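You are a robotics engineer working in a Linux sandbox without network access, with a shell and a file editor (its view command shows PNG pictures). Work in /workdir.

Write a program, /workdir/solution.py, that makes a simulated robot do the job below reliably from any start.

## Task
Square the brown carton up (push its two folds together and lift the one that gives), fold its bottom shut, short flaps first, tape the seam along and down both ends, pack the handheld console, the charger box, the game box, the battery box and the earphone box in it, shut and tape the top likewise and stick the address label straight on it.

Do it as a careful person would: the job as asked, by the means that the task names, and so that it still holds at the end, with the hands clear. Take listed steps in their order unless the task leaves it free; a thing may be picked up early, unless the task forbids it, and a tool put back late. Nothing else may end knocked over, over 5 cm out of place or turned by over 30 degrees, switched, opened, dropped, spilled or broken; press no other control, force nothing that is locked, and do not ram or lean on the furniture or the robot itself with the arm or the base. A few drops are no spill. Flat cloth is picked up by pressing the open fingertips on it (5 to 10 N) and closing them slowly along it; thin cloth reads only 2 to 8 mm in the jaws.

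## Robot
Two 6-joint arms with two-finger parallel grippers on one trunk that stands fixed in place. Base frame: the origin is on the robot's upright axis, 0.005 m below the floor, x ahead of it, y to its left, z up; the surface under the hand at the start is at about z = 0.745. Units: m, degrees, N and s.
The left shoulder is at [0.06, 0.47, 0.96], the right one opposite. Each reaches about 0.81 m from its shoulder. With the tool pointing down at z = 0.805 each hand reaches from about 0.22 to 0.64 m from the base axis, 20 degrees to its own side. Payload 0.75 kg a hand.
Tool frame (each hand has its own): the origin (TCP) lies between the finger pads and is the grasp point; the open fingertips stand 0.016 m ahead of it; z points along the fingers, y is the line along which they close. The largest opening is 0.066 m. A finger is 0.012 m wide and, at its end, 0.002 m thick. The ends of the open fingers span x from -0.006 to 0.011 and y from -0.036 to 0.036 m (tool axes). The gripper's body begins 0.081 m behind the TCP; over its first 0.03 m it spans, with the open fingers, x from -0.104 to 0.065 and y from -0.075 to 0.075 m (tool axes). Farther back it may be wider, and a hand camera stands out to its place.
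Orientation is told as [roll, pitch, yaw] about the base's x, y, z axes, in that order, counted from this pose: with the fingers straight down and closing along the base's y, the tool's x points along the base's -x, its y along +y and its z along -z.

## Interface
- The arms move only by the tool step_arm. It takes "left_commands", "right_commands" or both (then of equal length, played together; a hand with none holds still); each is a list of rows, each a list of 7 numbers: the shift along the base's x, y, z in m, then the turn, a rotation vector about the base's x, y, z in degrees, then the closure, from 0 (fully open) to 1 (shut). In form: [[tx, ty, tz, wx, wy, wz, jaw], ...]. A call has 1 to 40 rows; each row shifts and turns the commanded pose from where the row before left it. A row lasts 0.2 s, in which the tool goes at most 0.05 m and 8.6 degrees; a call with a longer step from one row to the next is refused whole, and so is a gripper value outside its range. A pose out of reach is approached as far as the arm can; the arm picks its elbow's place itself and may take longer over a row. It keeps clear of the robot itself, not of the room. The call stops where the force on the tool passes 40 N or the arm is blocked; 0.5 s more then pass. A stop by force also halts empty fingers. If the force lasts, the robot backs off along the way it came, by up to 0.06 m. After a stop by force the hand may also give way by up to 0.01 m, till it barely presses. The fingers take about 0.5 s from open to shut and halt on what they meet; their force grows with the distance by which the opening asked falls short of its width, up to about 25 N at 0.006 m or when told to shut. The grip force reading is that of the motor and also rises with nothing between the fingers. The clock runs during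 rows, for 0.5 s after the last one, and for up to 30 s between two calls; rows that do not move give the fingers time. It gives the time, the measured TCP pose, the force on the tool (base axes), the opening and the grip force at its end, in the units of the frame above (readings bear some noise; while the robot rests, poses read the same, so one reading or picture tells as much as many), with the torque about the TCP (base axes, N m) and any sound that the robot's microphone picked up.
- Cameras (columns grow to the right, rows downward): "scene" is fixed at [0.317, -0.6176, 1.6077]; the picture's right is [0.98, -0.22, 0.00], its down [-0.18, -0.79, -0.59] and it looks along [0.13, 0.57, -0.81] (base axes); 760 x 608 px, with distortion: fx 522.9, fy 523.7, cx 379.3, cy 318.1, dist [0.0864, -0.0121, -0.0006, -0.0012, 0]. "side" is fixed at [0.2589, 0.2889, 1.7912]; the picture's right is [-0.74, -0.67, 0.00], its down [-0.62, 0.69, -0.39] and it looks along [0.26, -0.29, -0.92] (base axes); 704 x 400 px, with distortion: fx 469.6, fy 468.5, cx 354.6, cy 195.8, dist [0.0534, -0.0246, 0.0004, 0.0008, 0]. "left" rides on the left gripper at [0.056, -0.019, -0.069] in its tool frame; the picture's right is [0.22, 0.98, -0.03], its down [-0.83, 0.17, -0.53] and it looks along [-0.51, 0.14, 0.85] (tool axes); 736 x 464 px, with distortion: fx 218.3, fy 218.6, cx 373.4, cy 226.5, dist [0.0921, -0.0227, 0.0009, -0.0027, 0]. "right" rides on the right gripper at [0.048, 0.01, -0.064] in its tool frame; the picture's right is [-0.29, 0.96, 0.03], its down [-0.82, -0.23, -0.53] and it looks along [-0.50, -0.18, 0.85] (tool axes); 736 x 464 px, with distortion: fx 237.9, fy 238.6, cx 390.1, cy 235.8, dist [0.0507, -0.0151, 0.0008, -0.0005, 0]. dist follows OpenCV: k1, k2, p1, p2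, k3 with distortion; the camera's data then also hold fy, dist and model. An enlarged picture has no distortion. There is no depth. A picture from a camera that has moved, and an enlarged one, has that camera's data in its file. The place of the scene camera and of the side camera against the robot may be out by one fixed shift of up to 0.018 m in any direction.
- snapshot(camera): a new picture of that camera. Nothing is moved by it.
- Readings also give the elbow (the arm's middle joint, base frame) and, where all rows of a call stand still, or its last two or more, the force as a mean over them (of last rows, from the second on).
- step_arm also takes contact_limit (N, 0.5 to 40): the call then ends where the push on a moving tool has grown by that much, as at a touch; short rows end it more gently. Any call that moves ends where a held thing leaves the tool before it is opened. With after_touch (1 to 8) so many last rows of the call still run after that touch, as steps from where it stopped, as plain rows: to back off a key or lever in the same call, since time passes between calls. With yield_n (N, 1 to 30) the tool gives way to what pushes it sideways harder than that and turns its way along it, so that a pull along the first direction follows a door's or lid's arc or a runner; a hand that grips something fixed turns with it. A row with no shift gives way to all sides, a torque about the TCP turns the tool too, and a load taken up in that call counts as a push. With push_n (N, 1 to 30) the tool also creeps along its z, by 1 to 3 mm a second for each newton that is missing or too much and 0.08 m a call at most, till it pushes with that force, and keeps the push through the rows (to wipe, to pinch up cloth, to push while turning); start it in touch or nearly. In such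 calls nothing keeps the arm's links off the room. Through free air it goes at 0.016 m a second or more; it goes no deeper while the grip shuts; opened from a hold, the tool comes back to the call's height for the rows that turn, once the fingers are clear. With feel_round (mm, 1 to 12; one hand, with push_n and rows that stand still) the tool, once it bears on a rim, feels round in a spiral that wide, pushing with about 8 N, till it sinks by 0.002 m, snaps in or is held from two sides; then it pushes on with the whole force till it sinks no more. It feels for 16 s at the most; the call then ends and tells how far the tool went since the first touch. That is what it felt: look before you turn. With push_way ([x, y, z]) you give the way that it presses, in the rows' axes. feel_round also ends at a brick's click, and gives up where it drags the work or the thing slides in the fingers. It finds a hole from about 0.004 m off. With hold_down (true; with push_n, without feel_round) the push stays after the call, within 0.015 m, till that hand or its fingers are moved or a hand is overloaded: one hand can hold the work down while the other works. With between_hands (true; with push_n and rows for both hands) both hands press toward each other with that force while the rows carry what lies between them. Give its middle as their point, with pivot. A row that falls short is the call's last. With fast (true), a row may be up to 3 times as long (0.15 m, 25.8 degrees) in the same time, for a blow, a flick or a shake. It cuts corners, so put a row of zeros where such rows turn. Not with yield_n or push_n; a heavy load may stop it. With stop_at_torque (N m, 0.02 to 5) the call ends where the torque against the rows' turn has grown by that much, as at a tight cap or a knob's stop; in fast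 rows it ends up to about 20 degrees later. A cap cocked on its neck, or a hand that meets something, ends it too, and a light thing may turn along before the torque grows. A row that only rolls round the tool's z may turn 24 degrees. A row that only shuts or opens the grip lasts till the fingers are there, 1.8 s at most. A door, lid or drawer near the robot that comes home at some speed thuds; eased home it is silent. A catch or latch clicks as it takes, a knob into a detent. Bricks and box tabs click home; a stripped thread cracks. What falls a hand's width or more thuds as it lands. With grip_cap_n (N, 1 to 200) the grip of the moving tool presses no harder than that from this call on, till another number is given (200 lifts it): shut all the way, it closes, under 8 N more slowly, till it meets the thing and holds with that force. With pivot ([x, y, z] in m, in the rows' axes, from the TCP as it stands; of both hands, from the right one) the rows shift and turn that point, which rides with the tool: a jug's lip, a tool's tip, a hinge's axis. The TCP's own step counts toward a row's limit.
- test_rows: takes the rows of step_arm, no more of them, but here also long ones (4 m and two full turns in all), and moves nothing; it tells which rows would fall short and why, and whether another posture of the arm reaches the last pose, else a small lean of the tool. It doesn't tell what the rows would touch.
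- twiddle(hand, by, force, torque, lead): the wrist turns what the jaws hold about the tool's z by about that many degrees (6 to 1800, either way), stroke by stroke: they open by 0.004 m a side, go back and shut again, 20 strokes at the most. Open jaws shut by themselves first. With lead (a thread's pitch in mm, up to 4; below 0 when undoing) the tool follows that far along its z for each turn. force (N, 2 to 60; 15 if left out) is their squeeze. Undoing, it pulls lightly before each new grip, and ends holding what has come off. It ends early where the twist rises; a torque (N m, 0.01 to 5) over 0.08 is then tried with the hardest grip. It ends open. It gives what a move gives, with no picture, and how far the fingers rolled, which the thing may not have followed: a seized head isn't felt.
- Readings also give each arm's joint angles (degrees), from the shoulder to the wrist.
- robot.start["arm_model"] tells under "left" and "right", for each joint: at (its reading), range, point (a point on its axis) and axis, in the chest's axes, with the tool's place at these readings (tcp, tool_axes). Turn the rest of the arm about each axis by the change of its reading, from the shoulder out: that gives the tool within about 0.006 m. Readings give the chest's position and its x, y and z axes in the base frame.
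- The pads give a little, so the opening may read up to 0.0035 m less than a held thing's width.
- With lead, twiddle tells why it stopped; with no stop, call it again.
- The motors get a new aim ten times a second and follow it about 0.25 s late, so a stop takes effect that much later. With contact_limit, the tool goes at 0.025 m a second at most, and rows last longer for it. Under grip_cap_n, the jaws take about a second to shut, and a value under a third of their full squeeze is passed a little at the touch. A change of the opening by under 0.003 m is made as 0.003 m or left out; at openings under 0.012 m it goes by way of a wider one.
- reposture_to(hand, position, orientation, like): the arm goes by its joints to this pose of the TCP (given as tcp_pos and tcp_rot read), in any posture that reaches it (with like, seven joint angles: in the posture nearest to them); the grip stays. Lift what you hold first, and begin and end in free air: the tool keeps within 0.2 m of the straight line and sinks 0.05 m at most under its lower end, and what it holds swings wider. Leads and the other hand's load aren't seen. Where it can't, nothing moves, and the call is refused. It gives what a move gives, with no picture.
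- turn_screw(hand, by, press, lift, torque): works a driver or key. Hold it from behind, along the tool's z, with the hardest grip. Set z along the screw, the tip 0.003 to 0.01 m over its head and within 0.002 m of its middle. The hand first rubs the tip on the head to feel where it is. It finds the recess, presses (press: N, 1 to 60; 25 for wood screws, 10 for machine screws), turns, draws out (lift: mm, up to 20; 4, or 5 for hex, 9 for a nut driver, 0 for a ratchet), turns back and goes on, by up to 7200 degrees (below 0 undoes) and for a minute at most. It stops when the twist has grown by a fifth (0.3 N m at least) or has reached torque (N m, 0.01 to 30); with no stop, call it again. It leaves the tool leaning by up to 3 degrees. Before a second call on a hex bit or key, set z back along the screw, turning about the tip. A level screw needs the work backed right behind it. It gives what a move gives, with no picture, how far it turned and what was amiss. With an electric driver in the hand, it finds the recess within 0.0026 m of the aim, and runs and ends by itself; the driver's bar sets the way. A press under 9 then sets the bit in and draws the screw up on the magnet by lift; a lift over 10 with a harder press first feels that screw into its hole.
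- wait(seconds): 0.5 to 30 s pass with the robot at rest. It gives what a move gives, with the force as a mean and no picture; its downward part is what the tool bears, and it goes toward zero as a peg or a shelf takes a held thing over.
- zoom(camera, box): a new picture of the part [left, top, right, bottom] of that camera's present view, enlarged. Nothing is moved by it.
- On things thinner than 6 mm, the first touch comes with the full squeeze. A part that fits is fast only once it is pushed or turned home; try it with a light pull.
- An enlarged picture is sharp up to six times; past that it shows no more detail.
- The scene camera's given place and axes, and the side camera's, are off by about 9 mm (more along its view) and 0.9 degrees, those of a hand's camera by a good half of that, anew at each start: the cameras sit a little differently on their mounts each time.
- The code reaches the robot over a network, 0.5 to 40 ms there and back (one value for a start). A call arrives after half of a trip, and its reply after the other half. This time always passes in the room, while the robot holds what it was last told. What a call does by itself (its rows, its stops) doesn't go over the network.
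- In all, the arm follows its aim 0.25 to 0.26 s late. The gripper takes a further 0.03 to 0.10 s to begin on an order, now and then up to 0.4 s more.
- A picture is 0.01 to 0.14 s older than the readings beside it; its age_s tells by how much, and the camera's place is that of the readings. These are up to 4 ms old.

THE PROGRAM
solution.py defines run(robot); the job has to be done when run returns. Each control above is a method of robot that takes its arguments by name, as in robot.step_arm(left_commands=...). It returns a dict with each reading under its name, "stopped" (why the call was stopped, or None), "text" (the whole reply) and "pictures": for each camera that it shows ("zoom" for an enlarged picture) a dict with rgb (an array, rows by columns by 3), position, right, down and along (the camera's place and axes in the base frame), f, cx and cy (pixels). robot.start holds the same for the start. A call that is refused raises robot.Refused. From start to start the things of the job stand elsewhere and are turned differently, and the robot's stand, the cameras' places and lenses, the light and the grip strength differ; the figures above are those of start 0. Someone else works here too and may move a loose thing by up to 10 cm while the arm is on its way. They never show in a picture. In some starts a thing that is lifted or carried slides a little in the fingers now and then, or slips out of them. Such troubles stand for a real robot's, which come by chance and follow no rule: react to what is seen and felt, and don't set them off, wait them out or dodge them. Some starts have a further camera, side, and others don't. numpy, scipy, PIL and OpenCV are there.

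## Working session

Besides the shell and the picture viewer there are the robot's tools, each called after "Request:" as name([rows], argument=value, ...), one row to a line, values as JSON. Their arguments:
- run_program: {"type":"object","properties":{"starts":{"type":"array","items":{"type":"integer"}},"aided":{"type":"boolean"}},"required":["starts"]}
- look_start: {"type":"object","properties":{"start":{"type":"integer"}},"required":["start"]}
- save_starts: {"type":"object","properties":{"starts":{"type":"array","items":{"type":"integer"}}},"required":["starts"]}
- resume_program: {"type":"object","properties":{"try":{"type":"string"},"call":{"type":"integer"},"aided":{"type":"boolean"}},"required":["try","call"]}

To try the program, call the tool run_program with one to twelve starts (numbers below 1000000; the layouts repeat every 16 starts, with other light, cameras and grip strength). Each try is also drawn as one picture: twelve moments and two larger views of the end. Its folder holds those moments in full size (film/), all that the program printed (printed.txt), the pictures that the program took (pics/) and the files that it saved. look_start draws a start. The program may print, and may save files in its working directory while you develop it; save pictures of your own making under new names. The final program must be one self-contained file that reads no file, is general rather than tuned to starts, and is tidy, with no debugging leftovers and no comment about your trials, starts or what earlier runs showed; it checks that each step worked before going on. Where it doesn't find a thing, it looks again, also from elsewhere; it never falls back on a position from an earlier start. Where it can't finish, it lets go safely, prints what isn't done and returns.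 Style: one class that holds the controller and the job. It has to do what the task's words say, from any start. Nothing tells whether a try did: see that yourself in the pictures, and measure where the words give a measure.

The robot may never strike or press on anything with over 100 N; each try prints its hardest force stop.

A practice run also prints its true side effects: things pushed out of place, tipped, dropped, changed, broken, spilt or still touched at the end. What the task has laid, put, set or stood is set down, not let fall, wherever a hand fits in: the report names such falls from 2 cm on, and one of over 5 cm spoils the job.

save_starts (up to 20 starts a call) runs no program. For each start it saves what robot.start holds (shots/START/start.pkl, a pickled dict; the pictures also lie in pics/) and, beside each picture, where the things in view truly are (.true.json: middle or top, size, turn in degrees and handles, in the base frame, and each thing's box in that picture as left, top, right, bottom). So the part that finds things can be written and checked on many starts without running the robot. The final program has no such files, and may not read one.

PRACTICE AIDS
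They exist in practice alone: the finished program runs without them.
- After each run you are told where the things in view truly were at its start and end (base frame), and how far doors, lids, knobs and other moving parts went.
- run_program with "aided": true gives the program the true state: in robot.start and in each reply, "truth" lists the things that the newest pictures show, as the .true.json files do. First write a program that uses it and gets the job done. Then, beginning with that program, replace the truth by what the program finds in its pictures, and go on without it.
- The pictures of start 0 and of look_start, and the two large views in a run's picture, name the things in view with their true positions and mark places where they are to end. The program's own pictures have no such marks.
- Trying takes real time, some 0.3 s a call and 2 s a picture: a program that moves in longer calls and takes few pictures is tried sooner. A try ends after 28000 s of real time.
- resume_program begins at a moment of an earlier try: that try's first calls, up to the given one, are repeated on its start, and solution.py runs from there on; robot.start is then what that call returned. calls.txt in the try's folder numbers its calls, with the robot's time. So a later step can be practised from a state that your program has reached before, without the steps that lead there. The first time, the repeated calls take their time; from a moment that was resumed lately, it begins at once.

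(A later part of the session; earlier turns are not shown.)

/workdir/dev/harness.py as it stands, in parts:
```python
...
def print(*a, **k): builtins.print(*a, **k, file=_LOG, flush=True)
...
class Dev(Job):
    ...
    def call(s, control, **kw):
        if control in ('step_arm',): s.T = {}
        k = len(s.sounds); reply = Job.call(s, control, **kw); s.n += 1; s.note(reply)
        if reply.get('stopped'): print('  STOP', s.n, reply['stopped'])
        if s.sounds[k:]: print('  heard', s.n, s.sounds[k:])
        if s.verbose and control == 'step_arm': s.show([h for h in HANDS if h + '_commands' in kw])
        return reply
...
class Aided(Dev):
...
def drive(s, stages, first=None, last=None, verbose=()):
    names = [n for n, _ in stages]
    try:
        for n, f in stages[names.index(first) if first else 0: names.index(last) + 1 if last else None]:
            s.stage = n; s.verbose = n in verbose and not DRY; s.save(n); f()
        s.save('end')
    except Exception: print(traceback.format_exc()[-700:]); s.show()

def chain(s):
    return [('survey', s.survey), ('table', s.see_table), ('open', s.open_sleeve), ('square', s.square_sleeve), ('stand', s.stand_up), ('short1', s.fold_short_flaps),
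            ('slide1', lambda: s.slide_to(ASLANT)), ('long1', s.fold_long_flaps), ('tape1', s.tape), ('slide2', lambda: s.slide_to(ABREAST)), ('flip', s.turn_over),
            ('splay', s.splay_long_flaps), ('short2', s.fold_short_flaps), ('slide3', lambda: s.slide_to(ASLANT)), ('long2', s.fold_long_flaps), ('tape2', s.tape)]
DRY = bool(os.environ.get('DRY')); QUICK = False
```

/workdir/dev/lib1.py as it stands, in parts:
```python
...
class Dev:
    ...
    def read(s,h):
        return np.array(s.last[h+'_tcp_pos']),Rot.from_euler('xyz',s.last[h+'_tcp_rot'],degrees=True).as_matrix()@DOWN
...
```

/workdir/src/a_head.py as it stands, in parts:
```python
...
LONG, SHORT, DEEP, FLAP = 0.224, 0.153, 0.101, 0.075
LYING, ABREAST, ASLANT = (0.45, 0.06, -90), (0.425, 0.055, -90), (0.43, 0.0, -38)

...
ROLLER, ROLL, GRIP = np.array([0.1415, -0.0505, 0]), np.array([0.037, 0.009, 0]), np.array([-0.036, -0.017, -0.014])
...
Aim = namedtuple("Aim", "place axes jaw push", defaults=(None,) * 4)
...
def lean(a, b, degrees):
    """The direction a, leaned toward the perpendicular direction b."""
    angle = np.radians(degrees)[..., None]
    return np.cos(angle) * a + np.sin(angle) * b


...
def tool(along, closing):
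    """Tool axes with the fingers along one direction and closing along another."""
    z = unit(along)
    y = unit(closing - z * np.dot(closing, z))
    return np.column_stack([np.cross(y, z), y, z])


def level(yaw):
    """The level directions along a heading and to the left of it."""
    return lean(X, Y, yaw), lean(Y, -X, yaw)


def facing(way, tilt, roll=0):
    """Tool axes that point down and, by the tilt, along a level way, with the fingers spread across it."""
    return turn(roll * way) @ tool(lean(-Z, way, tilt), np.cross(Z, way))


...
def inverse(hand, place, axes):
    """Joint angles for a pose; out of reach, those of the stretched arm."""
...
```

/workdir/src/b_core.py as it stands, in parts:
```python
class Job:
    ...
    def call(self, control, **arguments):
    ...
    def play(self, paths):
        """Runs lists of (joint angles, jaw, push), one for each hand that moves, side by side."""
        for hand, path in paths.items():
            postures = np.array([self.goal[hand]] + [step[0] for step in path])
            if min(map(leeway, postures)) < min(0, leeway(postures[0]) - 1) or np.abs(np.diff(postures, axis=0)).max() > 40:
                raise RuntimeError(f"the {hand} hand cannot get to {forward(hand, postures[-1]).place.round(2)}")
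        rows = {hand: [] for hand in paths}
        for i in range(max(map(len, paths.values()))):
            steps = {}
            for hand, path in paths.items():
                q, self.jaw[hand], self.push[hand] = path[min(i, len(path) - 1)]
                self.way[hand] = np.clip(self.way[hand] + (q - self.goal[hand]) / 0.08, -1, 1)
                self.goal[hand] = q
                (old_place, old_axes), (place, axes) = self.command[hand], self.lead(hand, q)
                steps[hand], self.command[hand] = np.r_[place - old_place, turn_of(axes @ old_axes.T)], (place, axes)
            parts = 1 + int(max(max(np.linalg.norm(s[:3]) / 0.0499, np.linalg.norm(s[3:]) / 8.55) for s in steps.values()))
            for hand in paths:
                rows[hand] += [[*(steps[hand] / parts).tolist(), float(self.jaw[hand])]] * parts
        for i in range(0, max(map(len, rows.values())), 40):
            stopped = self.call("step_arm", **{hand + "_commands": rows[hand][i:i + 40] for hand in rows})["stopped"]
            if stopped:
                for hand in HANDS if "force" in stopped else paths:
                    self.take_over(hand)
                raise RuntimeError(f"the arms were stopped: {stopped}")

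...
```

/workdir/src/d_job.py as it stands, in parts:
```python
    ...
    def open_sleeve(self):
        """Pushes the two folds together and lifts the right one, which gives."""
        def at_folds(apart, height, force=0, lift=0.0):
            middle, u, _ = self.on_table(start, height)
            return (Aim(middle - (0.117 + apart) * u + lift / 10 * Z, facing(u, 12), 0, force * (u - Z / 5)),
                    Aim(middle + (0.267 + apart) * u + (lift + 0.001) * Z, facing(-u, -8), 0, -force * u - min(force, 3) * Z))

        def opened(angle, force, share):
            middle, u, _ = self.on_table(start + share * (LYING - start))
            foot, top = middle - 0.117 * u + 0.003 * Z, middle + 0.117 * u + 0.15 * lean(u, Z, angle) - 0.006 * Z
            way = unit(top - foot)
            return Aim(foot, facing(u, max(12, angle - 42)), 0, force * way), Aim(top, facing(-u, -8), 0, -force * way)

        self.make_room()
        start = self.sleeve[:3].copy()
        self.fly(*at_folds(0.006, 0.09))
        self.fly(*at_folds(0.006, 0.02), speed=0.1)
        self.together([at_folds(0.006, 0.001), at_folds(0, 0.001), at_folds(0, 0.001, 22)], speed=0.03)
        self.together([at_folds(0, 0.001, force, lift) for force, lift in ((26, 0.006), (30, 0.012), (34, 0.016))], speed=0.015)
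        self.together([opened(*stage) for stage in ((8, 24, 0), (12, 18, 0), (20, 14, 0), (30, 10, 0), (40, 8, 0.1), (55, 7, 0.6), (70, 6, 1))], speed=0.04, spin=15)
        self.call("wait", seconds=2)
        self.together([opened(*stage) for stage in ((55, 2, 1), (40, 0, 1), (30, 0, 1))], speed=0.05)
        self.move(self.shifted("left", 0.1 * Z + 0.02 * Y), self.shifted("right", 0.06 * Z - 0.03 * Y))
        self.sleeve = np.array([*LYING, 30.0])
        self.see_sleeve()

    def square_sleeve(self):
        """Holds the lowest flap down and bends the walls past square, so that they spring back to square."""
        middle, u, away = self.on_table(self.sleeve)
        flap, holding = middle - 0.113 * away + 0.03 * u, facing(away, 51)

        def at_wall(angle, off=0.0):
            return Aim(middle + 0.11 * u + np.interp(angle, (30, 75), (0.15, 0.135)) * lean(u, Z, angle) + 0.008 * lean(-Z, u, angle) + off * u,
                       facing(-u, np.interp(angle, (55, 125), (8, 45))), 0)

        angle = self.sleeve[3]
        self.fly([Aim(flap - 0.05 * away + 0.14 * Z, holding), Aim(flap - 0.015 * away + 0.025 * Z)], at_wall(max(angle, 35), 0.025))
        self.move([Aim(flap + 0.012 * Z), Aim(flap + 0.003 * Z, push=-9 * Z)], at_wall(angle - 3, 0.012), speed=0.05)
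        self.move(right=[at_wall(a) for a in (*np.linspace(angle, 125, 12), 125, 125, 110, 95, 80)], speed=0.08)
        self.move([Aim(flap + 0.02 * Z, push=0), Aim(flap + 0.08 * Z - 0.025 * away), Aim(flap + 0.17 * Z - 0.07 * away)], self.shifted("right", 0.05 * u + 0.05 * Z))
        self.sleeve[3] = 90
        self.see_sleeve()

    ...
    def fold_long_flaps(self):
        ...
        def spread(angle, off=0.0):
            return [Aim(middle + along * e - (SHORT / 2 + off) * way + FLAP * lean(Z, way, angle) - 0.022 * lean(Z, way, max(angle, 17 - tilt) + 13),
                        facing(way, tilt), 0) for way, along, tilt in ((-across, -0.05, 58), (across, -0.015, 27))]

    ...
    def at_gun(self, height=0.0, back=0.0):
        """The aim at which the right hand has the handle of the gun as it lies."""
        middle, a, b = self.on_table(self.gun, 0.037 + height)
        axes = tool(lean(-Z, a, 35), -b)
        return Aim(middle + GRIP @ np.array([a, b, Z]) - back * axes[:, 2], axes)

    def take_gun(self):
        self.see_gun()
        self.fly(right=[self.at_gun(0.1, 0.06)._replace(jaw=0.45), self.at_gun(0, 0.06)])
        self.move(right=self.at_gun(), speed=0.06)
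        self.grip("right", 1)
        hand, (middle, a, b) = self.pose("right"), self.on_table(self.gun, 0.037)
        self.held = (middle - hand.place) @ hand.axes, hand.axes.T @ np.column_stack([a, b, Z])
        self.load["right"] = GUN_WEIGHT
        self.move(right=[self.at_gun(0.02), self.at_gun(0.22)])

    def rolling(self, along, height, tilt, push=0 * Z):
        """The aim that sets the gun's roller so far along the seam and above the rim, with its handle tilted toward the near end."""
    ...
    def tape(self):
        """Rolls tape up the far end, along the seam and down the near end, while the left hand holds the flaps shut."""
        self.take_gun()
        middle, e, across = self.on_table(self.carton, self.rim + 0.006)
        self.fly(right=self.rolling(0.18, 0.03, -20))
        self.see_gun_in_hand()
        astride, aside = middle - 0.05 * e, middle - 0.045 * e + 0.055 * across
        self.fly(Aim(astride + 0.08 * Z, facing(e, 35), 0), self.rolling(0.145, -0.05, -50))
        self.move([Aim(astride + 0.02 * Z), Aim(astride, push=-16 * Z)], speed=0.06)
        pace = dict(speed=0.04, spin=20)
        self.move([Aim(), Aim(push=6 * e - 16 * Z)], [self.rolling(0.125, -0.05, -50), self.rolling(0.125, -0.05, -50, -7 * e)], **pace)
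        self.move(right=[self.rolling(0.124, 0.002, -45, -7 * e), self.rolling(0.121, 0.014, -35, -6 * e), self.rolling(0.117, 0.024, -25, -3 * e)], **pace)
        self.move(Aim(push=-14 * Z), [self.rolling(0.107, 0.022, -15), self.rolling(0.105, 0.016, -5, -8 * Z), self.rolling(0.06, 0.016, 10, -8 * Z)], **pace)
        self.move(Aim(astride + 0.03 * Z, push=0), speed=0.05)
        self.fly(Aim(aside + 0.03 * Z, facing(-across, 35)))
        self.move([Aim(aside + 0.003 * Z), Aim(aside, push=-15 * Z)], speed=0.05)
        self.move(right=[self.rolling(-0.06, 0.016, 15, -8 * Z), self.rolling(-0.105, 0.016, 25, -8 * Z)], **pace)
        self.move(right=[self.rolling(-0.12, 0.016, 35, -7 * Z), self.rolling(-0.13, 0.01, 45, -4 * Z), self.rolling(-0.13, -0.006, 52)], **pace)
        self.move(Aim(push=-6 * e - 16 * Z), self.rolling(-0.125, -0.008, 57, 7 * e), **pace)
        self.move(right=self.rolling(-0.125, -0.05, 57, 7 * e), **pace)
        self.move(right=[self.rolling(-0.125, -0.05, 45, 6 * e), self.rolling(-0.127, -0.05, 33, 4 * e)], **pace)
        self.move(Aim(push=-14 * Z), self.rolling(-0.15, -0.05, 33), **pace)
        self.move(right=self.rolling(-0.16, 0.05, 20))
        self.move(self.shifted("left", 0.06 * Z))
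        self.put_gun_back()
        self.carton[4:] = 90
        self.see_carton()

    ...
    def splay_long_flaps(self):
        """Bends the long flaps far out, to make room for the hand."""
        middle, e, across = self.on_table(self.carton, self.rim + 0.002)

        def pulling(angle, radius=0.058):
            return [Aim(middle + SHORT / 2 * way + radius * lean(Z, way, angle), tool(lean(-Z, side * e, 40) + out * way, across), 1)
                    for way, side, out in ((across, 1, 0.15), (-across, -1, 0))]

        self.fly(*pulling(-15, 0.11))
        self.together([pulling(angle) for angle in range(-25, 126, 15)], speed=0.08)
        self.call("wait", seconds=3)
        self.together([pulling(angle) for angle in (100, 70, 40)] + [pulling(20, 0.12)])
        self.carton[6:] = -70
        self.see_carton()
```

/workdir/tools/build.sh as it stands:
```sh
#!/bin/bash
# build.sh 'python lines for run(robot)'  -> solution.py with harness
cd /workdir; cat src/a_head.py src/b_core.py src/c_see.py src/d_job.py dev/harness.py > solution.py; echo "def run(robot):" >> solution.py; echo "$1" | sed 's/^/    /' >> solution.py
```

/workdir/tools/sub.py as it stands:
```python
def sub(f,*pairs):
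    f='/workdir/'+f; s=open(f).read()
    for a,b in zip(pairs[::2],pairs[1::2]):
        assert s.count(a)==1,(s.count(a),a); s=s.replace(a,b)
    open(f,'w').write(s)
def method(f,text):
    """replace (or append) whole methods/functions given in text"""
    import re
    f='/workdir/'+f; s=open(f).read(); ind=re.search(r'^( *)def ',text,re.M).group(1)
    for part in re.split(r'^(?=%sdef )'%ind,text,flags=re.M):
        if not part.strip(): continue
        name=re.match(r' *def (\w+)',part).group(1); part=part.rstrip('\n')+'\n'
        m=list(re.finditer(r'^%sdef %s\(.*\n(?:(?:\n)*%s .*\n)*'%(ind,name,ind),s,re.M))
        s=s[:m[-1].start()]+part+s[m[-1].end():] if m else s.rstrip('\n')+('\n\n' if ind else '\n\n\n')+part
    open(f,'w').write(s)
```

```bash
cd /workdir && cat > tmp/gk.py <<'E'
exec(open('/workdir/src/a_head.py').read()); np.set_printoptions(precision=0,suppress=True,linewidth=200)
def q(M,yaw,rim,g,u,h,t):
    e,l=level(yaw); G=np.column_stack([lean(-Z,e,t),lean(e,Z,t),-l]); P=np.r_[M,.742+rim+h]+u*e
    return inverse('right',P+G@(GRIP-ROLLER),G@tool(lean(-Z,X,g),-Y))
for rim in (.175,.105):
  for g in (20,25,30):
    for M,yaw in (((.43,0),-38),((.42,-.01),-38),((.42,0),-42),((.43,-.02),-42),((.42,0),-34)):
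        f=[q(M,yaw,rim,g,.14,-.05,t) for t in (-50,-35)]; c=q(M,yaw,rim,g,.12,.02,-25); top=np.array([q(M,yaw,rim,g,u,.016,0) for u in np.linspace(.1,-.1,21)])
        n=[q(M,yaw,rim,g,*a) for a in ((-.12,.016,35),(-.13,0,52),(-.13,-.05,55))]
        print(rim,g,M,yaw,'far q3',[int(x[2]) for x in f],'q2',int(f[0][1]),'corner',int(c[2]),'top q5',int(top[:,4].min()),'near q3',[int(x[2]) for x in n],'q6',int(f[0][5]),int(n[2][5]))
E
python3 tmp/gk.py; cat runs/041_start9/log.txt | cut -c1-150 | grep -v "^SAVED" | head -60
```

```text
0.175 20 (0.43, 0) -38 far q3 [63, 71] q2 48 corner 72 top q5 8 near q3 [75, 69, 72] q6 -56 52
0.175 20 (0.42, -0.01) -38 far q3 [68, 75] q2 46 corner 77 top q5 7 near q3 [79, 73, 75] q6 -58 54
0.175 20 (0.42, 0) -42 far q3 [77, 83] q2 41 corner 82 top q5 8 near q3 [69, 59, 62] q6 -64 46
0.175 20 (0.43, -0.02) -42 far q3 [75, 81] q2 42 corner 81 top q5 7 near q3 [75, 67, 70] q6 -63 51
0.175 20 (0.42, 0) -34 far q3 [55, 65] q2 52 corner 68 top q5 8 near q3 [82, 78, 81] q6 -51 58
0.175 25 (0.43, 0) -38 far q3 [56, 65] q2 50 corner 66 top q5 17 near q3 [70, 62, 65] q6 -48 45
0.175 25 (0.42, -0.01) -38 far q3 [61, 70] q2 48 corner 71 top q5 16 near q3 [73, 66, 69] q6 -51 47
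0.175 25 (0.42, 0) -42 far q3 [72, 78] q2 42 corner 77 top q5 16 near q3 [62, 50, 54] q6 -56 39
0.175 25 (0.43, -0.02) -42 far q3 [69, 76] q2 44 corner 76 top q5 16 near q3 [69, 60, 63] q6 -55 44
0.175 25 (0.42, 0) -34 far q3 [46, 58] q2 55 corner 61 top q5 16 near q3 [77, 72, 75] q6 -43 50
0.175 30 (0.43, 0) -38 far q3 [47, 59] q2 54 corner 59 top q5 26 near q3 [63, 54, 58] q6 -40 38
0.175 30 (0.42, -0.01) -38 far q3 [53, 64] q2 51 corner 65 top q5 25 near q3 [67, 59, 62] q6 -43 40
0.175 30 (0.42, 0) -42 far q3 [65, 73] q2 44 corner 71 top q5 25 near q3 [54, 39, 44] q6 -49 32
0.175 30 (0.43, -0.02) -42 far q3 [63, 71] q2 46 corner 70 top q5 24 near q3 [62, 51, 55] q6 -48 37
0.175 30 (0.42, 0) -34 far q3 [34, 51] q2 60 corner 54 top q5 25 near q3 [71, 66, 69] q6 -34 43
0.105 20 (0.43, 0) -38 far q3 [63, 74] q2 55 corner 80 top q5 3 near q3 [83, 74, 74] q6 -65 63
0.105 20 (0.42, -0.01) -38 far q3 [68, 78] q2 53 corner 84 top q5 4 near q3 [87, 78, 77] q6 -68 65
0.105 20 (0.42, 0) -42 far q3 [77, 85] q2 48 corner 89 top q5 4 near q3 [77, 65, 64] q6 -75 57
0.105 20 (0.43, -0.02) -42 far q3 [75, 84] q2 49 corner 89 top q5 4 near q3 [83, 72, 72] q6 -73 61
0.105 20 (0.42, 0) -34 far q3 [55, 68] q2 59 corner 75 top q5 4 near q3 [90, 83, 83] q6 -60 69
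0.105 25 (0.43, 0) -38 far q3 [57, 69] q2 57 corner 75 top q5 4 near q3 [78, 68, 68] q6 -57 55
0.105 25 (0.42, -0.01) -38 far q3 [62, 74] q2 54 corner 79 top q5 3 near q3 [82, 72, 72] q6 -60 58
0.105 25 (0.42, 0) -42 far q3 [73, 82] q2 49 corner 85 top q5 4 near q3 [71, 58, 57] q6 -66 49
0.105 25 (0.43, -0.02) -42 far q3 [70, 80] q2 51 corner 84 top q5 3 near q3 [78, 66, 66] q6 -65 54
0.105 25 (0.42, 0) -34 far q3 [48, 63] q2 62 corner 70 top q5 4 near q3 [85, 78, 78] q6 -51 61
0.105 30 (0.43, 0) -38 far q3 [49, 63] q2 60 corner 70 top q5 13 near q3 [73, 62, 62] q6 -49 48
0.105 30 (0.42, -0.01) -38 far q3 [55, 68] q2 57 corner 74 top q5 12 near q3 [76, 66, 66] q6 -52 50
0.105 30 (0.42, 0) -42 far q3 [67, 77] q2 51 corner 80 top q5 12 near q3 [65, 49, 49] q6 -59 41
0.105 30 (0.43, -0.02) -42 far q3 [64, 75] q2 52 corner 79 top q5 12 near q3 [72, 59, 59] q6 -57 47
0.105 30 (0.42, 0) -34 far q3 [37, 56] q2 66 corner 65 top q5 12 near q3 [80, 72, 72] q6 -43 54
 slip(abc) [-0.9  4.9  3.6] roller [132.   1. -54.] F [ 8.  8. -7.] w 0.022 box [0.394 0.002 0.917] -38 [90.3, 90.0] []
(0.125, -0.05, -50) slip(abc) [-0.8  4.4  3.2] roller [125.  -3. -54.] F [16.  9. -7.] w 0.022 box [0.394  0.0025 0.917 ] -38 [90.3, 89.9] []
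       Ftrue [ 5.  -2.3 -1.8] M [ 0.05 -0.51  0.15] [ 10.  48.  57.  73.  70. -37.]
  !! ['heard: rip, rip']
(0.123, 0, -45) slip(abc) [-0.8  4.4  6.4] roller [125.  -2. -16.] F [  5.   1. -10.] w 0.023 box [0.394  0.0025 0.917 ] -38 [90.3, 89.9] []
       Ftrue [ 6.7  2.8 -1.7] M [ 0.11 -0.83 -0.24] [ 12.  41.  56.  68.  69. -32.]
(0.121, 0.012, -35) slip(abc) [-0.8  4.2  6.9] roller [124.  -3.   2.] F [12. 10. -2.] w 0.023 box [0.394  0.0025 0.917 ] -38 [90.3, 89.9] []
       Ftrue [ 2.8 -1.5 -0.1] M [-0.08 -0.29  0.16] [ 15.  34.  59.  60.  65. -30.]
(0.117, 0.022, -25) slip(abc) [-0.8  4.5  2.3] roller [101.   1.  21.] F [ 9. 13. -2.] w 0.022 box [0.394  0.0025 0.917 ] -38 [90.3, 90.0] []
       Ftrue [ 1.1  1.6 -1.6] M [-0.06  0.06  0.19] [ 20.  28.  62.  52.  60. -28.]
(0.107, 0.02, -15) slip(abc) [-0.9  4.8  2.5] roller [100.   1.  18.] F [ 7. 12. -2.] w 0.022 box [0.394  0.0025 0.917 ] -38 [90.3, 90.0] []
       Ftrue [ 0.8  2.  -1. ] M [-0.15  0.15  0.15] [ 26.  21.  68.  43.  53. -27.]
  !! ['heard: rip']
(0.105, 0.014, -5) slip(abc) [-0.8  4.5  0.6] roller [90.  0. 13.] F [5. 9. 6.] w 0.0217 box [0.394  0.0025 0.917 ] -38 [90.3, 90.1] []
       Ftrue [ 0.5 -1.5  6.2] M [-0.16  0.46  0.16] [ 32.  16.  73.  30.  46. -21.]
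  !! ['heard: rip']
(0.07, 0.014, 10) slip(abc) [-0.9  4.8 -0.4] roller [56.  2. 14.] F [2. 7. 8.] w 0.0217 box [0.394  0.0025 0.917 ] -38 [90.3, 90.3] []
       Ftrue [ 0.7 -2.9  7.8] M [-0.27  0.08  0.06] [47. 11. 78. -0. 39. -1.]
 backB=90 backW=90 frontB=90 leftB=90 leftT=0 leftW=89 rightB=90 ([0.347, -0.058, 0.867], -38.0, 90)
  !! ['heard: rip, rip']
(0, 0.014, 12) slip(abc) [-0.9  4.9 -0.2] roller [-12.   4.  13.] F [ 2. -8.  2.] w 0.0217 box [0.3935 0.002  0.917 ] -38 [90.3, 90.3] []
       Ftrue [ 0.5  1.8 10.9] M [0.07 0.08 0.07] [ 58.  12.  78. -15.  41.  15.]
  !! ['heard: rip, rip']
(-0.06, 0.014, 15) slip(abc) [-0.8  4.6 -0.4] roller [-71.   2.  14.] F [ 4. -7.  2.] w 0.0217 box [0.3935 0.002  0.917 ] -38 [90.3, 90.3] []
       Ftrue [ 0.7  3.1 10.6] M [ 0.1  -0.05  0.09] [ 68.  15.  74. -27.  46.  27.]
  !! ['heard: rip']
(-0.105, 0.014, 25) slip(abc) [-0.7  3.9  0.5] roller [-124.   -1.    1.] F [ 3. -7. -5.] w 0.022 box [0.3935 0.002  0.917 ] -38 [90.3, 90.3] []
       Ftrue [-3.7  4.   3.6] M [0.09 0.16 0.07] [ 80.  24.  63. -40.  58.  35.]
(-0.12, 0.014, 35) slip(abc) [-0.7  3.9 -0.1] roller [-134.   -3.   -8.] F [  9. -11.  -9.] w 0.0217 box [0.393  0.0015 0.917 ] -38 [90.3, 90.3] []
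       Ftrue [0.  1.6 0.5] M [0.15 0.18 0.1 ] [ 86.  33.  54. -48.  67.  33.]
(-0.132, 0.008, 45) slip(abc) [-0.8  4.1  0.2] roller [-146.   -1.  -12.] F [ 11. -13.  -8.] w 0.0217 box [0.393  0.0015 0.917 ] -38 [90.3, 90.3] []
       Ftrue [-4.1  4.3  2.3] M [0.01 0.43 0.19] [ 91.  43.  42. -55.  74.  30.]
(-0.132, -0.008, 52) slip(abc) [-0.7  3.9  0.1] roller [-144.   -1.  -21.] F [ 2. -2. -3.] w 0.0217 box [0.393  0.0015 0.917 ] -38 [90.3, 90.3] []
       Ftrue [-14.8  17.    6.7] M [-0.09  0.32  0.01] [ 93.  48.  39. -60.  77.  29.]
(-0.123, -0.01, 57) slip(abc) [-0.7  3.9 -1.1] roller [-130.    1.  -28.] F [  8. -12.  -5.] w 0.0217 box [0.393  0.0015 0.917 ] -38 [90.3, 90.3] []
       Ftrue [-9.2  7.4  3.9] M [-0.08  0.67  0.15] [ 93.  51.  38. -64.  78.  28.]
(-0.123, -0.03, 57) slip(abc) [-0.8  4.2 -0.6] roller [-128.    1.  -52.] F [-4.  3. -1.] w 0.0217 box [0.393  0.0015 0.917 ] -38 [90.3, 90.3] []
       Ftrue [-2.3  1.   0.1] M [-0.17  0.41 -0.1 ] [ 93.  51.  42. -65.  76.  32.]
(-0.123, -0.05, 57) slip(abc) [-0.7  3.7 -0. ] roller [-126.    1.  -66.] F [-4.  1.  0.] w 0.0217 box [0.393  0.0015 0.917 ] -38 [90.3, 90.3] []
       Ftrue [-2.3 -1.7  1.4] M [-0.14  0.56 -0.14] [ 93.  51.  45. -66.  76.  36.]
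  !! ['heard: snap', 'stopped in row 3 (right hand): the force on the tool passed its limit at 40 N (the readings are from after the stop); the comman
(-0.125, -0.05, 50) slip(abc) [-0.8  4.4 -0.6] roller [-133.   -5. -104.] F [ 8. -9. -4.] w 0.0217 box [0.3935 0.001  0.917 ] -38 [90.3, 90.3] []
       Ftrue [  9.2 -11.3  -3.1] M [0.12 0.31 0.23] [ 92.  50.  50. -62.  72.  38.]
  !! ['stopped in row 5 (right hand): the force on the tool passed its limit at 40 N (the readings are from after the stop); the commanded pose is now
(-0.125, -0.05, 40) slip(abc) [-0.7  3.7 -0.6] roller [-139.   -8. -122.] F [ 6. -8. -6.] w 0.0217 box [0.3945 0.001  0.917 ] -37 [90.3, 90.3] []
       Ftrue [ 7.9 -9.5 -4.3] M [0.09 0.25 0.22] [ 91.  50.  52. -60.  69.  40.]
  !! ['stopped in row 5 (right hand): the force on the tool passed its limit at 40 N (the readings are from after the stop); the commanded pose is now
(-0.127, -0.05, 33) slip(abc) [-0.8  4.3 -0.8] roller [-145.  -14. -143.] F [ 6. -6. -3.] w 0.0217 box [ 0.4035 -0.006   0.917 ] -39 [90.3, 90.3] []
       Ftrue [ 7.2 -7.6 -1.8] M [0.04 0.34 0.19] [ 90.  49.  54. -58.  68.  42.]
  !! ['stopped in row 6 (right hand): the force on the tool passed its limit at 40 N (the readings are from after the stop); the commanded pose is now
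(-0.15, -0.05, 33) slip(abc) [-0.8  4.2 -0.5] roller [-153.  -18. -151.] F [ 6. -7. -4.] w 0.0217 box [ 0.4035 -0.006   0.917 ] -39 [90.3, 90.3] []
       Ftrue [ 7.3 -8.5 -2.3] M [0.11 0.28 0.17] [ 90.  49.  55. -56.  66.  43.]
  !! ['stopped in row 6 (right hand): the force on the tool passed its limit at 40 N (the readings are from after the stop); the commanded pose is now
(-0.16, 0.03, 20) slip(abc) [-0.7  3.9 -0.8] roller [-154.  -22. -163.] F [ 2. -2. -3.] w 0.0217 box [ 0.404 -0.006  0.917] -39 [90.3, 90.3] []
       Ftrue [ 3.  -3.6 -1.8] M [-0.01  0.32  0.1 ] [ 89.  48.  56. -54.  65.  43.]
```

```bash
cd /workdir && python3 - <<'E'
exec(open('/workdir/tools/sub.py').read())
sub('src/d_job.py','facing(-across, 35)','facing(across, -35)','(-across, -0.05, 58)','(-across, -0.062, 58)',
'tool(lean(-Z, a, 35), -b)','tool(lean(-Z, a, np.interp(self.rim, (0.1, 0.18), (34, 28))), -b)',
'self.rolling(0.18, 0.03, -20)','self.rolling(0.16, 0.02, -15)','self.rolling(0.145, -0.05, -50)','self.rolling(0.14, -0.05, -40)',
'[self.rolling(0.125, -0.05, -50), self.rolling(0.125, -0.05, -50, -7 * e)]','[self.rolling(0.125, -0.05, -40), self.rolling(0.125, -0.05, -40, -6 * e)]',
'self.rolling(0.124, 0.002, -45, -7 * e), self.rolling(0.121, 0.014, -35, -6 * e)','self.rolling(0.125, 0.0, -40, -6 * e), self.rolling(0.122, 0.012, -35, -5 * e)',
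'self.rolling(-0.13, -0.006, 52)','self.rolling(-0.13, -0.004, 52)','-0.008, 57, 7 * e','-0.006, 53, 6 * e','-0.05, 57, 7 * e','-0.05, 53, 6 * e',
'[self.at_gun(0.02), self.at_gun(0.22)]','[self.at_gun(0.02), self.at_gun(0.2)]')
sub('src/a_head.py','(0.43, 0.0, -38)','(0.42, -0.015, -39)')
E
tools/build.sh "s=Aided(robot); drive(s,chain(s))"; python3 tools/dry2.py 9; tools/build.sh "s=Aided(robot); drive(s,chain(s),None,'long1',('open','square','stand'))"
```

```text
table 
open gap=56@10
square lz=9@30
stand lq3=46@41 lq5=15@41 lz=21@38
short1 gap=43@53
slide1 
long1 gap=29@70
tape1 lq3=47@107 rq5=19@111 gap=44@97
slide2 
flip lz=43@129 rz=43@129
splay gap=43@136
short2 gap=43@148
slide3 lq5=16@157
long2 rq5=18@164 gap=29@165
tape2 rq5=18@195 rz=45@198 gap=42@192
t 379
```

Request:
run_program(starts=[9], aided=true)

```text
start 9: the program ran to its end; ended at 184 s after 117 calls; force stops 0; side effects: none; picture: runs/043_start9/film.png
truly, at the start (base frame, m): brown carton middle [0.445, 0.083, 0.742], turned -89.0 degrees; handheld console middle [0.365, 0.463, 0.758], turned -125.0 degrees; brown carton inside top [0.4, 0.082, 0.819], turned -89.0 degrees; charger box middle [0.446, 0.345, 0.766], turned 147.0 degrees; game box middle [0.476, 0.452, 0.758], turned -5.0 degrees; battery box middle [0.55, 0.344, 0.759], turned -125.0 degrees; earphone box middle [0.582, 0.459, 0.762], turned -120.0 degrees; address label middle [0.39, -0.376, 0.823], turned -91.0 degrees; brown carton back bottom flap middle [0.359, -0.069, 0.751], turned to 0.0 degrees (shut 90.0, open 0.0); brown carton right bottom flap middle [0.363, -0.104, 0.744], turned to -0.0 degrees (shut 90.0, open 0.0); brown carton back wall middle [0.448, -0.067, 0.751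], turned to 178.0 degrees (shut 90.0, open 0.0); brown carton front bottom flap middle [0.356, 0.081, 0.742], turned to 0.0 degrees (shut 90.0, open 0.0); brown carton right wall middle [0.448, -0.102, 0.744], turned to 2.0 degrees (shut 90.0, open 0.0); brown carton left bottom flap middle [0.359, 0.116, 0.748], turned to 0.0 degrees (shut 90.0, open 0.0); brown carton left wall middle [0.444, 0.118, 0.748], turned to 2.0 degrees (shut 90.0, open 0.0); brown carton back top flap middle [0.536, -0.065, 0.751], turned to 0.0 degrees (shut 90.0, open 0.0)
truly, at the end (base frame, m): brown carton middle [0.453, 0.067, 0.742], turned -90.0 degrees; handheld console middle [0.365, 0.463, 0.758], turned -125.0 degrees; brown carton inside top [0.408, 0.068, 0.819], turned -90.0 degrees; charger box middle [0.446, 0.345, 0.766], turned 147.0 degrees; game box middle [0.476, 0.452, 0.758], turned -5.0 degrees; battery box middle [0.55, 0.344, 0.759], turned -125.0 degrees; earphone box middle [0.582, 0.459, 0.762], turned -120.0 degrees; address label middle [0.39, -0.376, 0.823], turned -91.0 degrees; brown carton back bottom flap middle [0.363, -0.067, 0.811], turned to -0.3 degrees (shut 90.0, open 0.0); brown carton back wall middle [0.452, -0.068, 0.811], turned to 154.4 degrees (shut 90.0, open 0.0); brown carton right bottom flap middle [0.366, -0.11, 0.774], turned to -0.0 degrees (shut 90.0, open 0.0); brown carton left bottom flap middle [0.368, 0.111, 0.778], turned to -0.7 degrees (shut 90.0, open 0.0); brown carton right wall middle [0.451, -0.111, 0.775], turned to 25.6 degrees (shut 90.0, open 0.0); brown carton back top flap middle [0.541, -0.069, 0.811], turned to 0.0 degrees (shut 90.0, open 0.0); red tape gun middle [0.45, -0.258, 0.777], turned -1.0 degrees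; brown carton left wall middle [0.453, 0.11, 0.778], turned to 25.6 degrees (shut 90.0, open 0.0)
truly, parts that move: brown carton back bottom flap turns from 90 (shut) to 0 (open) degrees: 0 at the start, -0.3 to 0 on the way, -0.3 at the end; brown carton right bottom flap turns from 90 (shut) to 0 (open) degrees: -0 at the start, -0 to -0 on the way, -0 at the end; brown carton back wall turns from 90 (shut) to 0 (open) degrees: 178 at the start, 109.2 to 178 on the way, 154.4 at the end; brown carton front bottom flap turns from 90 (shut) to 0 (open) degrees: 0 at the start, 0 to 0.1 on the way, 0.1 at the end; brown carton right wall turns from 90 (shut) to 0 (open) degrees: 2 at the start, 2 to 70.8 on the way, 25.6 at the end; brown carton left bottom flap turns from 90 (shut) to 0 (open) degrees: 0 at the start, -0.7 to 0 on the way, -0.7 at the end; brown carton left wall turns from 90 (shut) to 0 (open) degrees: 2 at the start, 2 to 70.8 on the way, 25.6 at the end; brown carton back top flap turns from 90 (shut) to 0 (open) degrees: 0 at the start, 0 to 0 on the way, 0 at the end
```

```bash
cd /workdir && cat $(ls -dt runs/* | head -1)/log.txt | cut -c1-230
```

```text
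== survey call 0 t 0 cpu 0
adjust {'left': 3579, 'right': 2977, 'scene': 567, 'side': 475} {'left': array([ 0.366, -0.007, -0.288, -0.489,  1.988,  1.954]), 'right': array([ 1.341, -0.068,  0.117, -3.421,  0.505, -1.187])}
== table call 49 t 52 cpu 15
  sleeve [  0.45   0.1  -90.     2.  ] -> [  0.445   0.083 -89.      2.   ]
{'red tape gun': ([0.45, -0.258, 0.777], -1.0, [0.307, 0.125, 0.058]), 'cream job board': ([0.456, -0.319, 0.744], -91.0, [0.24, 0.34, 0.008]), 'black job board': ([0.488, 0.424, 0.744], -110.0, [0.24, 0.34, 0.008])}
== open call 57 t 71 cpu 16
   58 l [445, 132, 781] err [1, -1, 1] F [1, -2, 0] w 66 q3 84 r [448, -105, 781] err [0, 2, 1] F [1, 1, 0] w 66 q3 77 backW=178 leftW=2 rightW=2 C[445, 83, 742] -89/0
   59 l [445, 173, 791] err [1, 0, 1] F [0, 1, 0] w 66 q3 91 r [447, -65, 791] err [-1, 2, 1] F [2, 2, -1] w 66 q3 67 backW=178 leftW=2 rightW=2 C[446, 121, 742] -89/0
   60 l [323, 235, 1043] err [1, 0, 1] F [0, 0, 0] w 66 q3 88 r [332, -164, 1051] err [-3, 2, 1] F [1, 3, 1] w 66 q3 80 backW=178 leftW=2 rightW=2 C[446, 121, 742] -89/0
  sleeve [  0.445   0.123 -89.      2.   ] -> [  0.446   0.121 -89.      2.   ]
   65 l [444, 241, 830] err [1, -3, 0] F [1, -1, -1] w 66 q3 100 r [451, -154, 832] err [0, -2, 1] F [1, 2, 0] w 66 q3 69 backW=178 leftW=2 rightW=2 C[446, 121, 742] -89/0
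   66 l [443, 245, 760] err [-1, 1, 0] F [-1, 0, -1] w 66 q3 102 r [451, -153, 762] err [1, -1, 1] F [0, -1, -1] w 66 q3 72 backW=178 leftW=2 rightW=2 C[446, 121, 742] -89/0
   67 l [445, 238, 743] err [1, 0, 2] F [3, 22, 5] w 66 q3 102 r [451, -142, 742] err [1, 3, 0] F [10, -13, 3] w 66 q3 70 backW=178 leftW=2 rightW=2 C[447, 125, 742] -89/0
   68 l [446, 238, 743] err [2, 0, 1] F [-3, 31, 2] w 66 q3 102 r [453, -141, 756] err [3, 5, -2] F [3, -30, 0] w 66 q3 70 backW=173 leftW=7 rightW=7 C[448, 125, 742] -88/0
   69 l [454, 180, 746] err [4, 3, 3] F [-2, 10, 3] w 66 q3 99 r [451, -105, 878] err [1, 3, 3] F [3, 1, 4] w 66 q3 52 backW=109 leftW=70 rightW=70 C[453, 66, 744] -90/1
   71 l [450, 178, 744] err [0, 1, 1] F [1, -1, 0] w 66 q3 92 r [450, -188, 810] err [0, -1, 1] F [0, 0, -1] w 66 q3 79 backW=154 leftW=25 rightW=25 C[451, 64, 742] -90/0
   72 l [450, 198, 842] err [0, 1, -1] F [0, 0, 0] w 66 q3 92 r [452, -216, 866] err [2, 1, -3] F [0, 0, -1] w 66 q3 81 backW=154 leftW=25 rightW=25 C[451, 64, 742] -90/0
   73 l [321, 225, 1044] err [-2, 2, -5] F [0, 0, 1] w 66 q3 90 r [340, -169, 1046] err [1, 3, -2] F [1, 1, -1] w 66 q3 80 backW=154 leftW=25 rightW=25 C[451, 64, 742] -90/0
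  sleeve [  0.45   0.06 -90.    30.  ] -> [  0.451   0.064 -90.     25.7  ]
== square call 77 t 104 cpu 16
   78 l [324, 33, 772] err [1, -1, 7] F [0, -1, -1] w 66 q3 95 r [451, -199, 820] err [0, -2, 1] F [2, 2, 0] w 66 q3 91 backW=154 rightW=25 C[451, 64, 742] -90/0
   79 l [327, 33, 765] err [-11, -1, 22] F [0, -1, -1] w 66 q3 93 r [451, -197, 803] err [0, 2, 12] F [-3, 1, 3] w 66 q3 92 backW=154 rightW=25 C[451, 64, 742] -90/0
   80 r [451, -77, 881] err [0, 1, 9] F [0, -1, -1] w 66 q3 75 backW=154 rightW=25 C[451, 67, 742] -90/0
   81 l [259, 26, 938] err [-9, -8, 28] F [0, 0, -1] w 66 q3 96 r [451, -127, 930] err [0, 0, 9] F [0, 0, -1] w 66 q3 80 backW=154 rightW=25 C[453, 67, 742] -90/0
   82 l [321, 222, 1075] err [-7, -7, 29] F [0, 0, 0] w 66 q3 89 r [338, -158, 1066] err [-1, -2, 8] F [1, 0, 0] w 66 q3 84 backW=154 leftW=25 rightW=25 C[453, 67, 742] -90/0
  sleeve [  0.451   0.064 -90.     90.   ] -> [  0.453   0.067 -90.     25.6  ]
== stand call 86 t 126 cpu 16
   87 l [283, -26, 908] err [-10, 30, 100] F [0, -10, -2] w 53 q3 98 backW=154 leftW=25 rightW=25 C[453, 67, 742] -90/0
   88 l [283, -26, 908] err [-70, 30, 100] F [1, -9, -3] w 53 q3 95 backW=154 leftW=25 rightW=25 C[453, 67, 742] -90/0
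   89 l [284, -26, 906] err [-69, 30, 98] F [1, -6, -2] w 0 q3 95 backW=154 leftW=25 rightW=25 C[453, 67, 742] -90/0
   90 l [342, -33, 1091] err [-82, 35, 98] F [88, -137, 107] w 0 q3 24 backW=154 rightW=25 C[453, 67, 742] -90/0
   91 l [343, -35, 1067] err [-80, 33, 104] F [-5, 8, -7] w 0 q3 36 backW=154 leftW=25 rightW=25 C[453, 67, 742] -90/0
   92 l [344, -34, 1065] err [-80, 34, 103] F [-6, 11, -8] w 53 q3 36 backW=154 leftW=25 rightW=25 C[453, 67, 742] -90/0
   93 l [343, 7, 1112] err [-81, 35, 99] F [-11, 16, -16] w 53 q3 43 backW=154 rightW=25 C[453, 67, 742] -90/0
   94 l [248, 251, 1157] err [-81, 36, 99] F [-1, 0, -1] w 66 q3 93 r [339, -144, 1074] err [0, 1, 3] F [1, 0, 0] w 66 q3 88 backW=154 rightW=25 C[453, 67, 742] -90/0
  carton [  0.425   0.055 -90.      0.      0.      0.      0.      0.   ] -> [  0.404   0.005 -90.573  89.936   0.     -0.      0.     -0.3  ] backW=154 rightW=25 C[453, 67, 742] -90/0
== short1 call 98 t 143 cpu 16
  carton [  0.404   0.005 -90.573  89.936  84.     84.      0.     -0.3  ] -> [  0.404   0.003 -90.573  89.936  -0.7    -0.      0.     -0.3  ] backW=154 leftW=25 rightW=25 C[453, 67, 742] -90/0
== slide1 call 109 t 170 cpu 16
  carton [  0.42   -0.015 -39.     89.936  -0.7    -0.      0.     -0.3  ] -> [  0.404   0.003 -90.573  89.936  -0.7    -0.      0.     -0.3  ] backW=154 leftW=25 rightW=25 C[453, 67, 742] -90/0
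== long1 call 117 t 184 cpu 17
in spread(first, 0.02)])
    ~~~~~~~~^^^^^^^^^^^^^^^^^^^^^^^^^^^^^^^^^^^^^^^^^^^^^^^^^^^^^^^^^^^^^^^^^^^^^^^^^^^^^^^^^^^^
  File "solution.py", line 346, in fly
    self.move(**aims, speed=speed, spin=spin, wristwise=True)
    ~~~~~~~~~^^^^^^^^^^^^^^^^^^^^^^^^^^^^^^^^^^^^^^^^^^^^^^^^
  File "solution.py", line 341, in move
    self.play({hand: self.path(hand, aims[hand], shares, wristwise) for hand in aims})
    ~~~~~~~~~^^^^^^^^^^^^^^^^^^^^^^^^^^^^^^^^^^^^^^^^^^^^^^^^^^^^^^^^^^^^^^^^^^^^^^^^^
  File "solution.py", line 288, in play
    raise RuntimeError(f"the {hand} hand cannot get to {forward(hand, postures[-1]).place.round(2)}")
RuntimeError: the left hand cannot get to [0.38 0.15 0.94]

   117 l [323, 206, 1067] err [-1, 1, 1] F [0, 0, -2] w 66 q3 95 r [343, -155, 1063] err [0, 1, 2] F [0, 0, 0] w 66 q3 85 backW=154 leftW=25 rightW=25 C[453, 67, 742] -90/0
```

```bash
cd /workdir && sed -n 78,81p runs/043_start9/calls.txt | cut -c1-300; grep -h "!!" runs/0[0-3]*/log.txt | grep -v heard | cut -c1-420 | sed -E 's/[0-9.]+/N/g' | sort | uniq -c | sort -rn | head -8
```

```text
78 109.3 s step_arm
79 110.3 s step_arm
80 117.9 s step_arm
81 121.3 s step_arm
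      6   !! ['stopped in row N (right hand): the force on the tool passed its limit at N N (the readings are from after the stop); the commanded pose is now the measured one']
      5   !! ['stopped in row N (left hand): the force on the tool passed its limit at N N (the readings are from after the stop); the commanded pose is now the measured one']
      2   !! ['right hand out of reach, approached as far as the arm can: row N (row N: the arm would meet the other arm; short by N m and N degrees)']
      2   !! ['left hand out of reach, approached as far as the arm can: row N (row N: joint N, N at its end (N is at the shoulder); short by N m and N degrees)']
      2   !! ["right hand out of reach, approached as far as the arm can: row N (row N: the arm can't take that pose from this posture; short by N m and N degrees)"]
```

```bash
cd /workdir && python3 - <<'E'
exec(open('/workdir/tools/sub.py').read())
sub('src/b_core.py','''            stopped = self.call("step_arm", **{hand + "_commands": rows[hand][i:i + 40] for hand in rows})["stopped"]
            if stopped:
''','''            reply = self.call("step_arm", **{hand + "_commands": rows[hand][i:i + 40] for hand in rows})
            stopped = reply["stopped"] or "".join(line for line in reply["text"].splitlines() if "out of reach" in line)
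            if stopped:
''')
sub('dev/harness.py',"""        if reply.get('stopped'): print('  STOP', s.n, reply['stopped'])
""","""        extra = [l for l in reply['text'].split('\\n') if not l.startswith(('time', 'left_', 'right_', 'chest', 'left joints', 'right joints', 'stops so', 'heard'))]
        if extra and control in ('step_arm', 'wait') and not DRY: print('  !!', s.n, reply.get('stopped'), extra)
""","traceback.format_exc()[-700:]","'\\n'.join(l[:200] for l in traceback.format_exc().split('\\n')[3:] if l[:3] != '   ')")
E
tools/build.sh "s=Aided(robot,'043_start9/square'); drive(s,chain(s),'square','square',('square',))"
```

```text
(no output)
```

Request:
resume_program(try="043_start9", call=77, aided=true)

```text
start 9: the program ran to its end; ended at 110 s after 2 calls; force stops 0; side effects: pk gun is still touched; picture: runs/044_start9/film.png
truly, at the start (base frame, m): brown carton middle [0.445, 0.083, 0.742], turned -89.0 degrees; handheld console middle [0.365, 0.463, 0.758], turned -125.0 degrees; brown carton inside top [0.4, 0.082, 0.819], turned -89.0 degrees; charger box middle [0.446, 0.345, 0.766], turned 147.0 degrees; game box middle [0.476, 0.452, 0.758], turned -5.0 degrees; battery box middle [0.55, 0.344, 0.759], turned -125.0 degrees; earphone box middle [0.582, 0.459, 0.762], turned -120.0 degrees; address label middle [0.39, -0.376, 0.823], turned -91.0 degrees; brown carton back bottom flap middle [0.359, -0.069, 0.751], turned to 0.0 degrees (shut 90.0, open 0.0); brown carton right bottom flap middle [0.363, -0.104, 0.744], turned to -0.0 degrees (shut 90.0, open 0.0); brown carton back wall middle [0.448, -0.067, 0.751], turned to 178.0 degrees (shut 90.0, open 0.0); brown carton front bottom flap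 middle [0.356, 0.081, 0.742], turned to 0.0 degrees (shut 90.0, open 0.0); brown carton right wall middle [0.448, -0.102, 0.744], turned to 2.0 degrees (shut 90.0, open 0.0); brown carton left bottom flap middle [0.359, 0.116, 0.748], turned to 0.0 degrees (shut 90.0, open 0.0); brown carton left wall middle [0.444, 0.118, 0.748], turned to 2.0 degrees (shut 90.0, open 0.0); brown carton back top flap middle [0.536, -0.065, 0.751], turned to 0.0 degrees (shut 90.0, open 0.0)
truly, at the end (base frame, m): brown carton middle [0.451, 0.064, 0.742], turned -90.0 degrees; handheld console middle [0.365, 0.463, 0.758], turned -125.0 degrees; brown carton inside top [0.406, 0.063, 0.819], turned -90.0 degrees; charger box middle [0.446, 0.345, 0.766], turned 147.0 degrees; game box middle [0.476, 0.452, 0.758], turned -5.0 degrees; battery box middle [0.55, 0.344, 0.759], turned -125.0 degrees; earphone box middle [0.582, 0.459, 0.762], turned -120.0 degrees; address label middle [0.39, -0.376, 0.823], turned -91.0 degrees; brown carton front bottom flap middle [0.362, 0.063, 0.742], turned to 0.1 degrees (shut 90.0, open 0.0); red tape gun middle [0.45, -0.257, 0.778], turned -1.0 degrees; brown carton left bottom flap middle [0.366, 0.106, 0.778], turned to 0.0 degrees (shut 90.0, open 0.0); brown carton right wall middle [0.452, -0.115, 0.775], turned to 25.7 degrees (shut 90.0, open 0.0); brown carton back bottom flap middle [0.362, -0.072, 0.811], turned to 0.0 degrees (shut 90.0, open 0.0); brown carton right top flap middle [0.536, -0.114, 0.775], turned to -0.0 degrees (shut 90.0, open 0.0); brown carton back wall middle [0.451, -0.072, 0.811], turned to 154.3 degrees (shut 90.0, open 0.0); brown carton right bottom flap middle [0.367, -0.115, 0.775], turned to -0.0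 degrees (shut 90.0, open 0.0)
truly, parts that move: brown carton back bottom flap turns from 90 (shut) to 0 (open) degrees: 0 at the start, 0 to 0 on the way, 0 at the end; brown carton right bottom flap turns from 90 (shut) to 0 (open) degrees: -0 at the start, -0 to -0 on the way, -0 at the end; brown carton back wall turns from 90 (shut) to 0 (open) degrees: 178 at the start, 109.2 to 178 on the way, 154.3 at the end; brown carton front bottom flap turns from 90 (shut) to 0 (open) degrees: 0 at the start, 0 to 0.1 on the way, 0.1 at the end; brown carton right wall turns from 90 (shut) to 0 (open) degrees: 2 at the start, 2 to 70.8 on the way, 25.7 at the end; brown carton left bottom flap turns from 90 (shut) to 0 (open) degrees: 0 at the start, 0 to 0 on the way, 0 at the end; brown carton left wall turns from 90 (shut) to 0 (open) degrees: 2 at the start, 2 to 70.8 on the way, 25.7 at the end; brown carton back top flap turns from 90 (shut) to 0 (open) degrees: 0 at the start, 0 to 0 on the way, 0 at the end
```

```bash
cd /workdir && cat > tools/log.sh <<'E'
#!/bin/bash
cd /workdir; R=${RUN:-$(ls -dt runs/* | head -1)}; echo $R; cut -c1-${1:-260} $R/log.txt
E
chmod +x tools/log.sh; tools/log.sh
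```

```text
runs/044_start9
== square call 77 t 104 cpu 0
   78 l [323, 32, 772] err [0, -2, 7] F [1, -2, -1] w 66 q3 95 r [452, -200, 819] err [1, -2, 1] F [2, 1, 0] w 66 q3 91 backW=154 rightW=25 C[451, 64, 742] -90/0
  !! 79 None ["left hand out of reach, approached as far as the arm can: row 2 (row 2: the arm would meet the robot's body; short by 0.007 m and 0.0 degrees)"]
   79 l [327, 33, 764] err [-11, -1, 21] F [0, -2, 0] w 66 q3 93 r [450, -197, 803] err [-1, 3, 13] F [-5, -1, 3] w 66 q3 92 backW=154 rightW=25 C[451, 64, 742] -90/0
  File "solution.py", line 526, in square_sleeve
  File "solution.py", line 342, in move
  File "solution.py", line 307, in play
RuntimeError: the arms were stopped: left hand out of reach, approached as far as the arm can: row 2 (row 2: the arm would meet the robot's body; short by 0.007 m and 0.0 degrees)

   79 l [327, 33, 764] err [0, 0, 0] F [-2, 6, 1] w 66 q3 95 r [450, -197, 803] err [0, 0, 0] F [-4, 0, 4] w 66 q3 92 backW=154 rightW=25 C[451, 64, 742] -90/0
```

```bash
cd /workdir && python3 - <<'E'
exec(open('/workdir/tools/sub.py').read())
sub('src/a_head.py','(0.45, 0.06, -90)','(0.468, 0.065, -90)')
sub('src/d_job.py','facing(away, 51)','facing(away, 49)',
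'middle - 0.117 * u + 0.003 * Z,','middle - 0.117 * u + max(0.003, angle / 10000) * Z,',
'max(12, angle - 42)','max(12, angle - 48)','Aim(top, facing(-u, -8), 0, -force * way)','Aim(top, facing(-u, np.interp(angle, (30, 80), (-8, 10))), 0, -force * way)',
'(55, 7, 0.6), (70, 6, 1))]','(55, 7, 0.6), (70, 6, 1), (82, 5, 1))]','seconds=2)','seconds=3)',
'((55, 2, 1), (40, 0, 1), (30, 0, 1))','((65, 2, 1), (50, 1, 1), (36, 0, 1))',
'''            return Aim(middle + 0.11 * u + np.interp(angle, (30, 75), (0.15, 0.135)) * lean(u, Z, angle) + 0.008 * lean(-Z, u, angle) + off * u,
''','''            return Aim(middle + (0.116 + off) * u + 0.15 * lean(u, Z, angle) - np.interp(angle, (40, 90), (0.006, 0.015)) * lean(u, Z, max(angle, 90)),
''',
'at_wall(max(angle, 35), 0.025))','at_wall(angle + 8, 0.035))','at_wall(angle - 3, 0.012)','at_wall(angle, 0.012)',
'[*LYING, 30.0]','[*LYING, 32.0]')
E
tools/build.sh "s=Aided(robot); drive(s,chain(s),None,'stand')"; python3 tools/dry2.py 9;  tools/build.sh "s=Aided(robot,'043_start9/open'); drive(s,chain(s),'open','long1',('square','stand','short1','slide1','long1'))"
```

```text
table 
open lz=46@20 gap=56@10
square lz=13@31 gap=67@31
stand lq3=46@41 lq5=13@41 lz=32@40
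t 75
```

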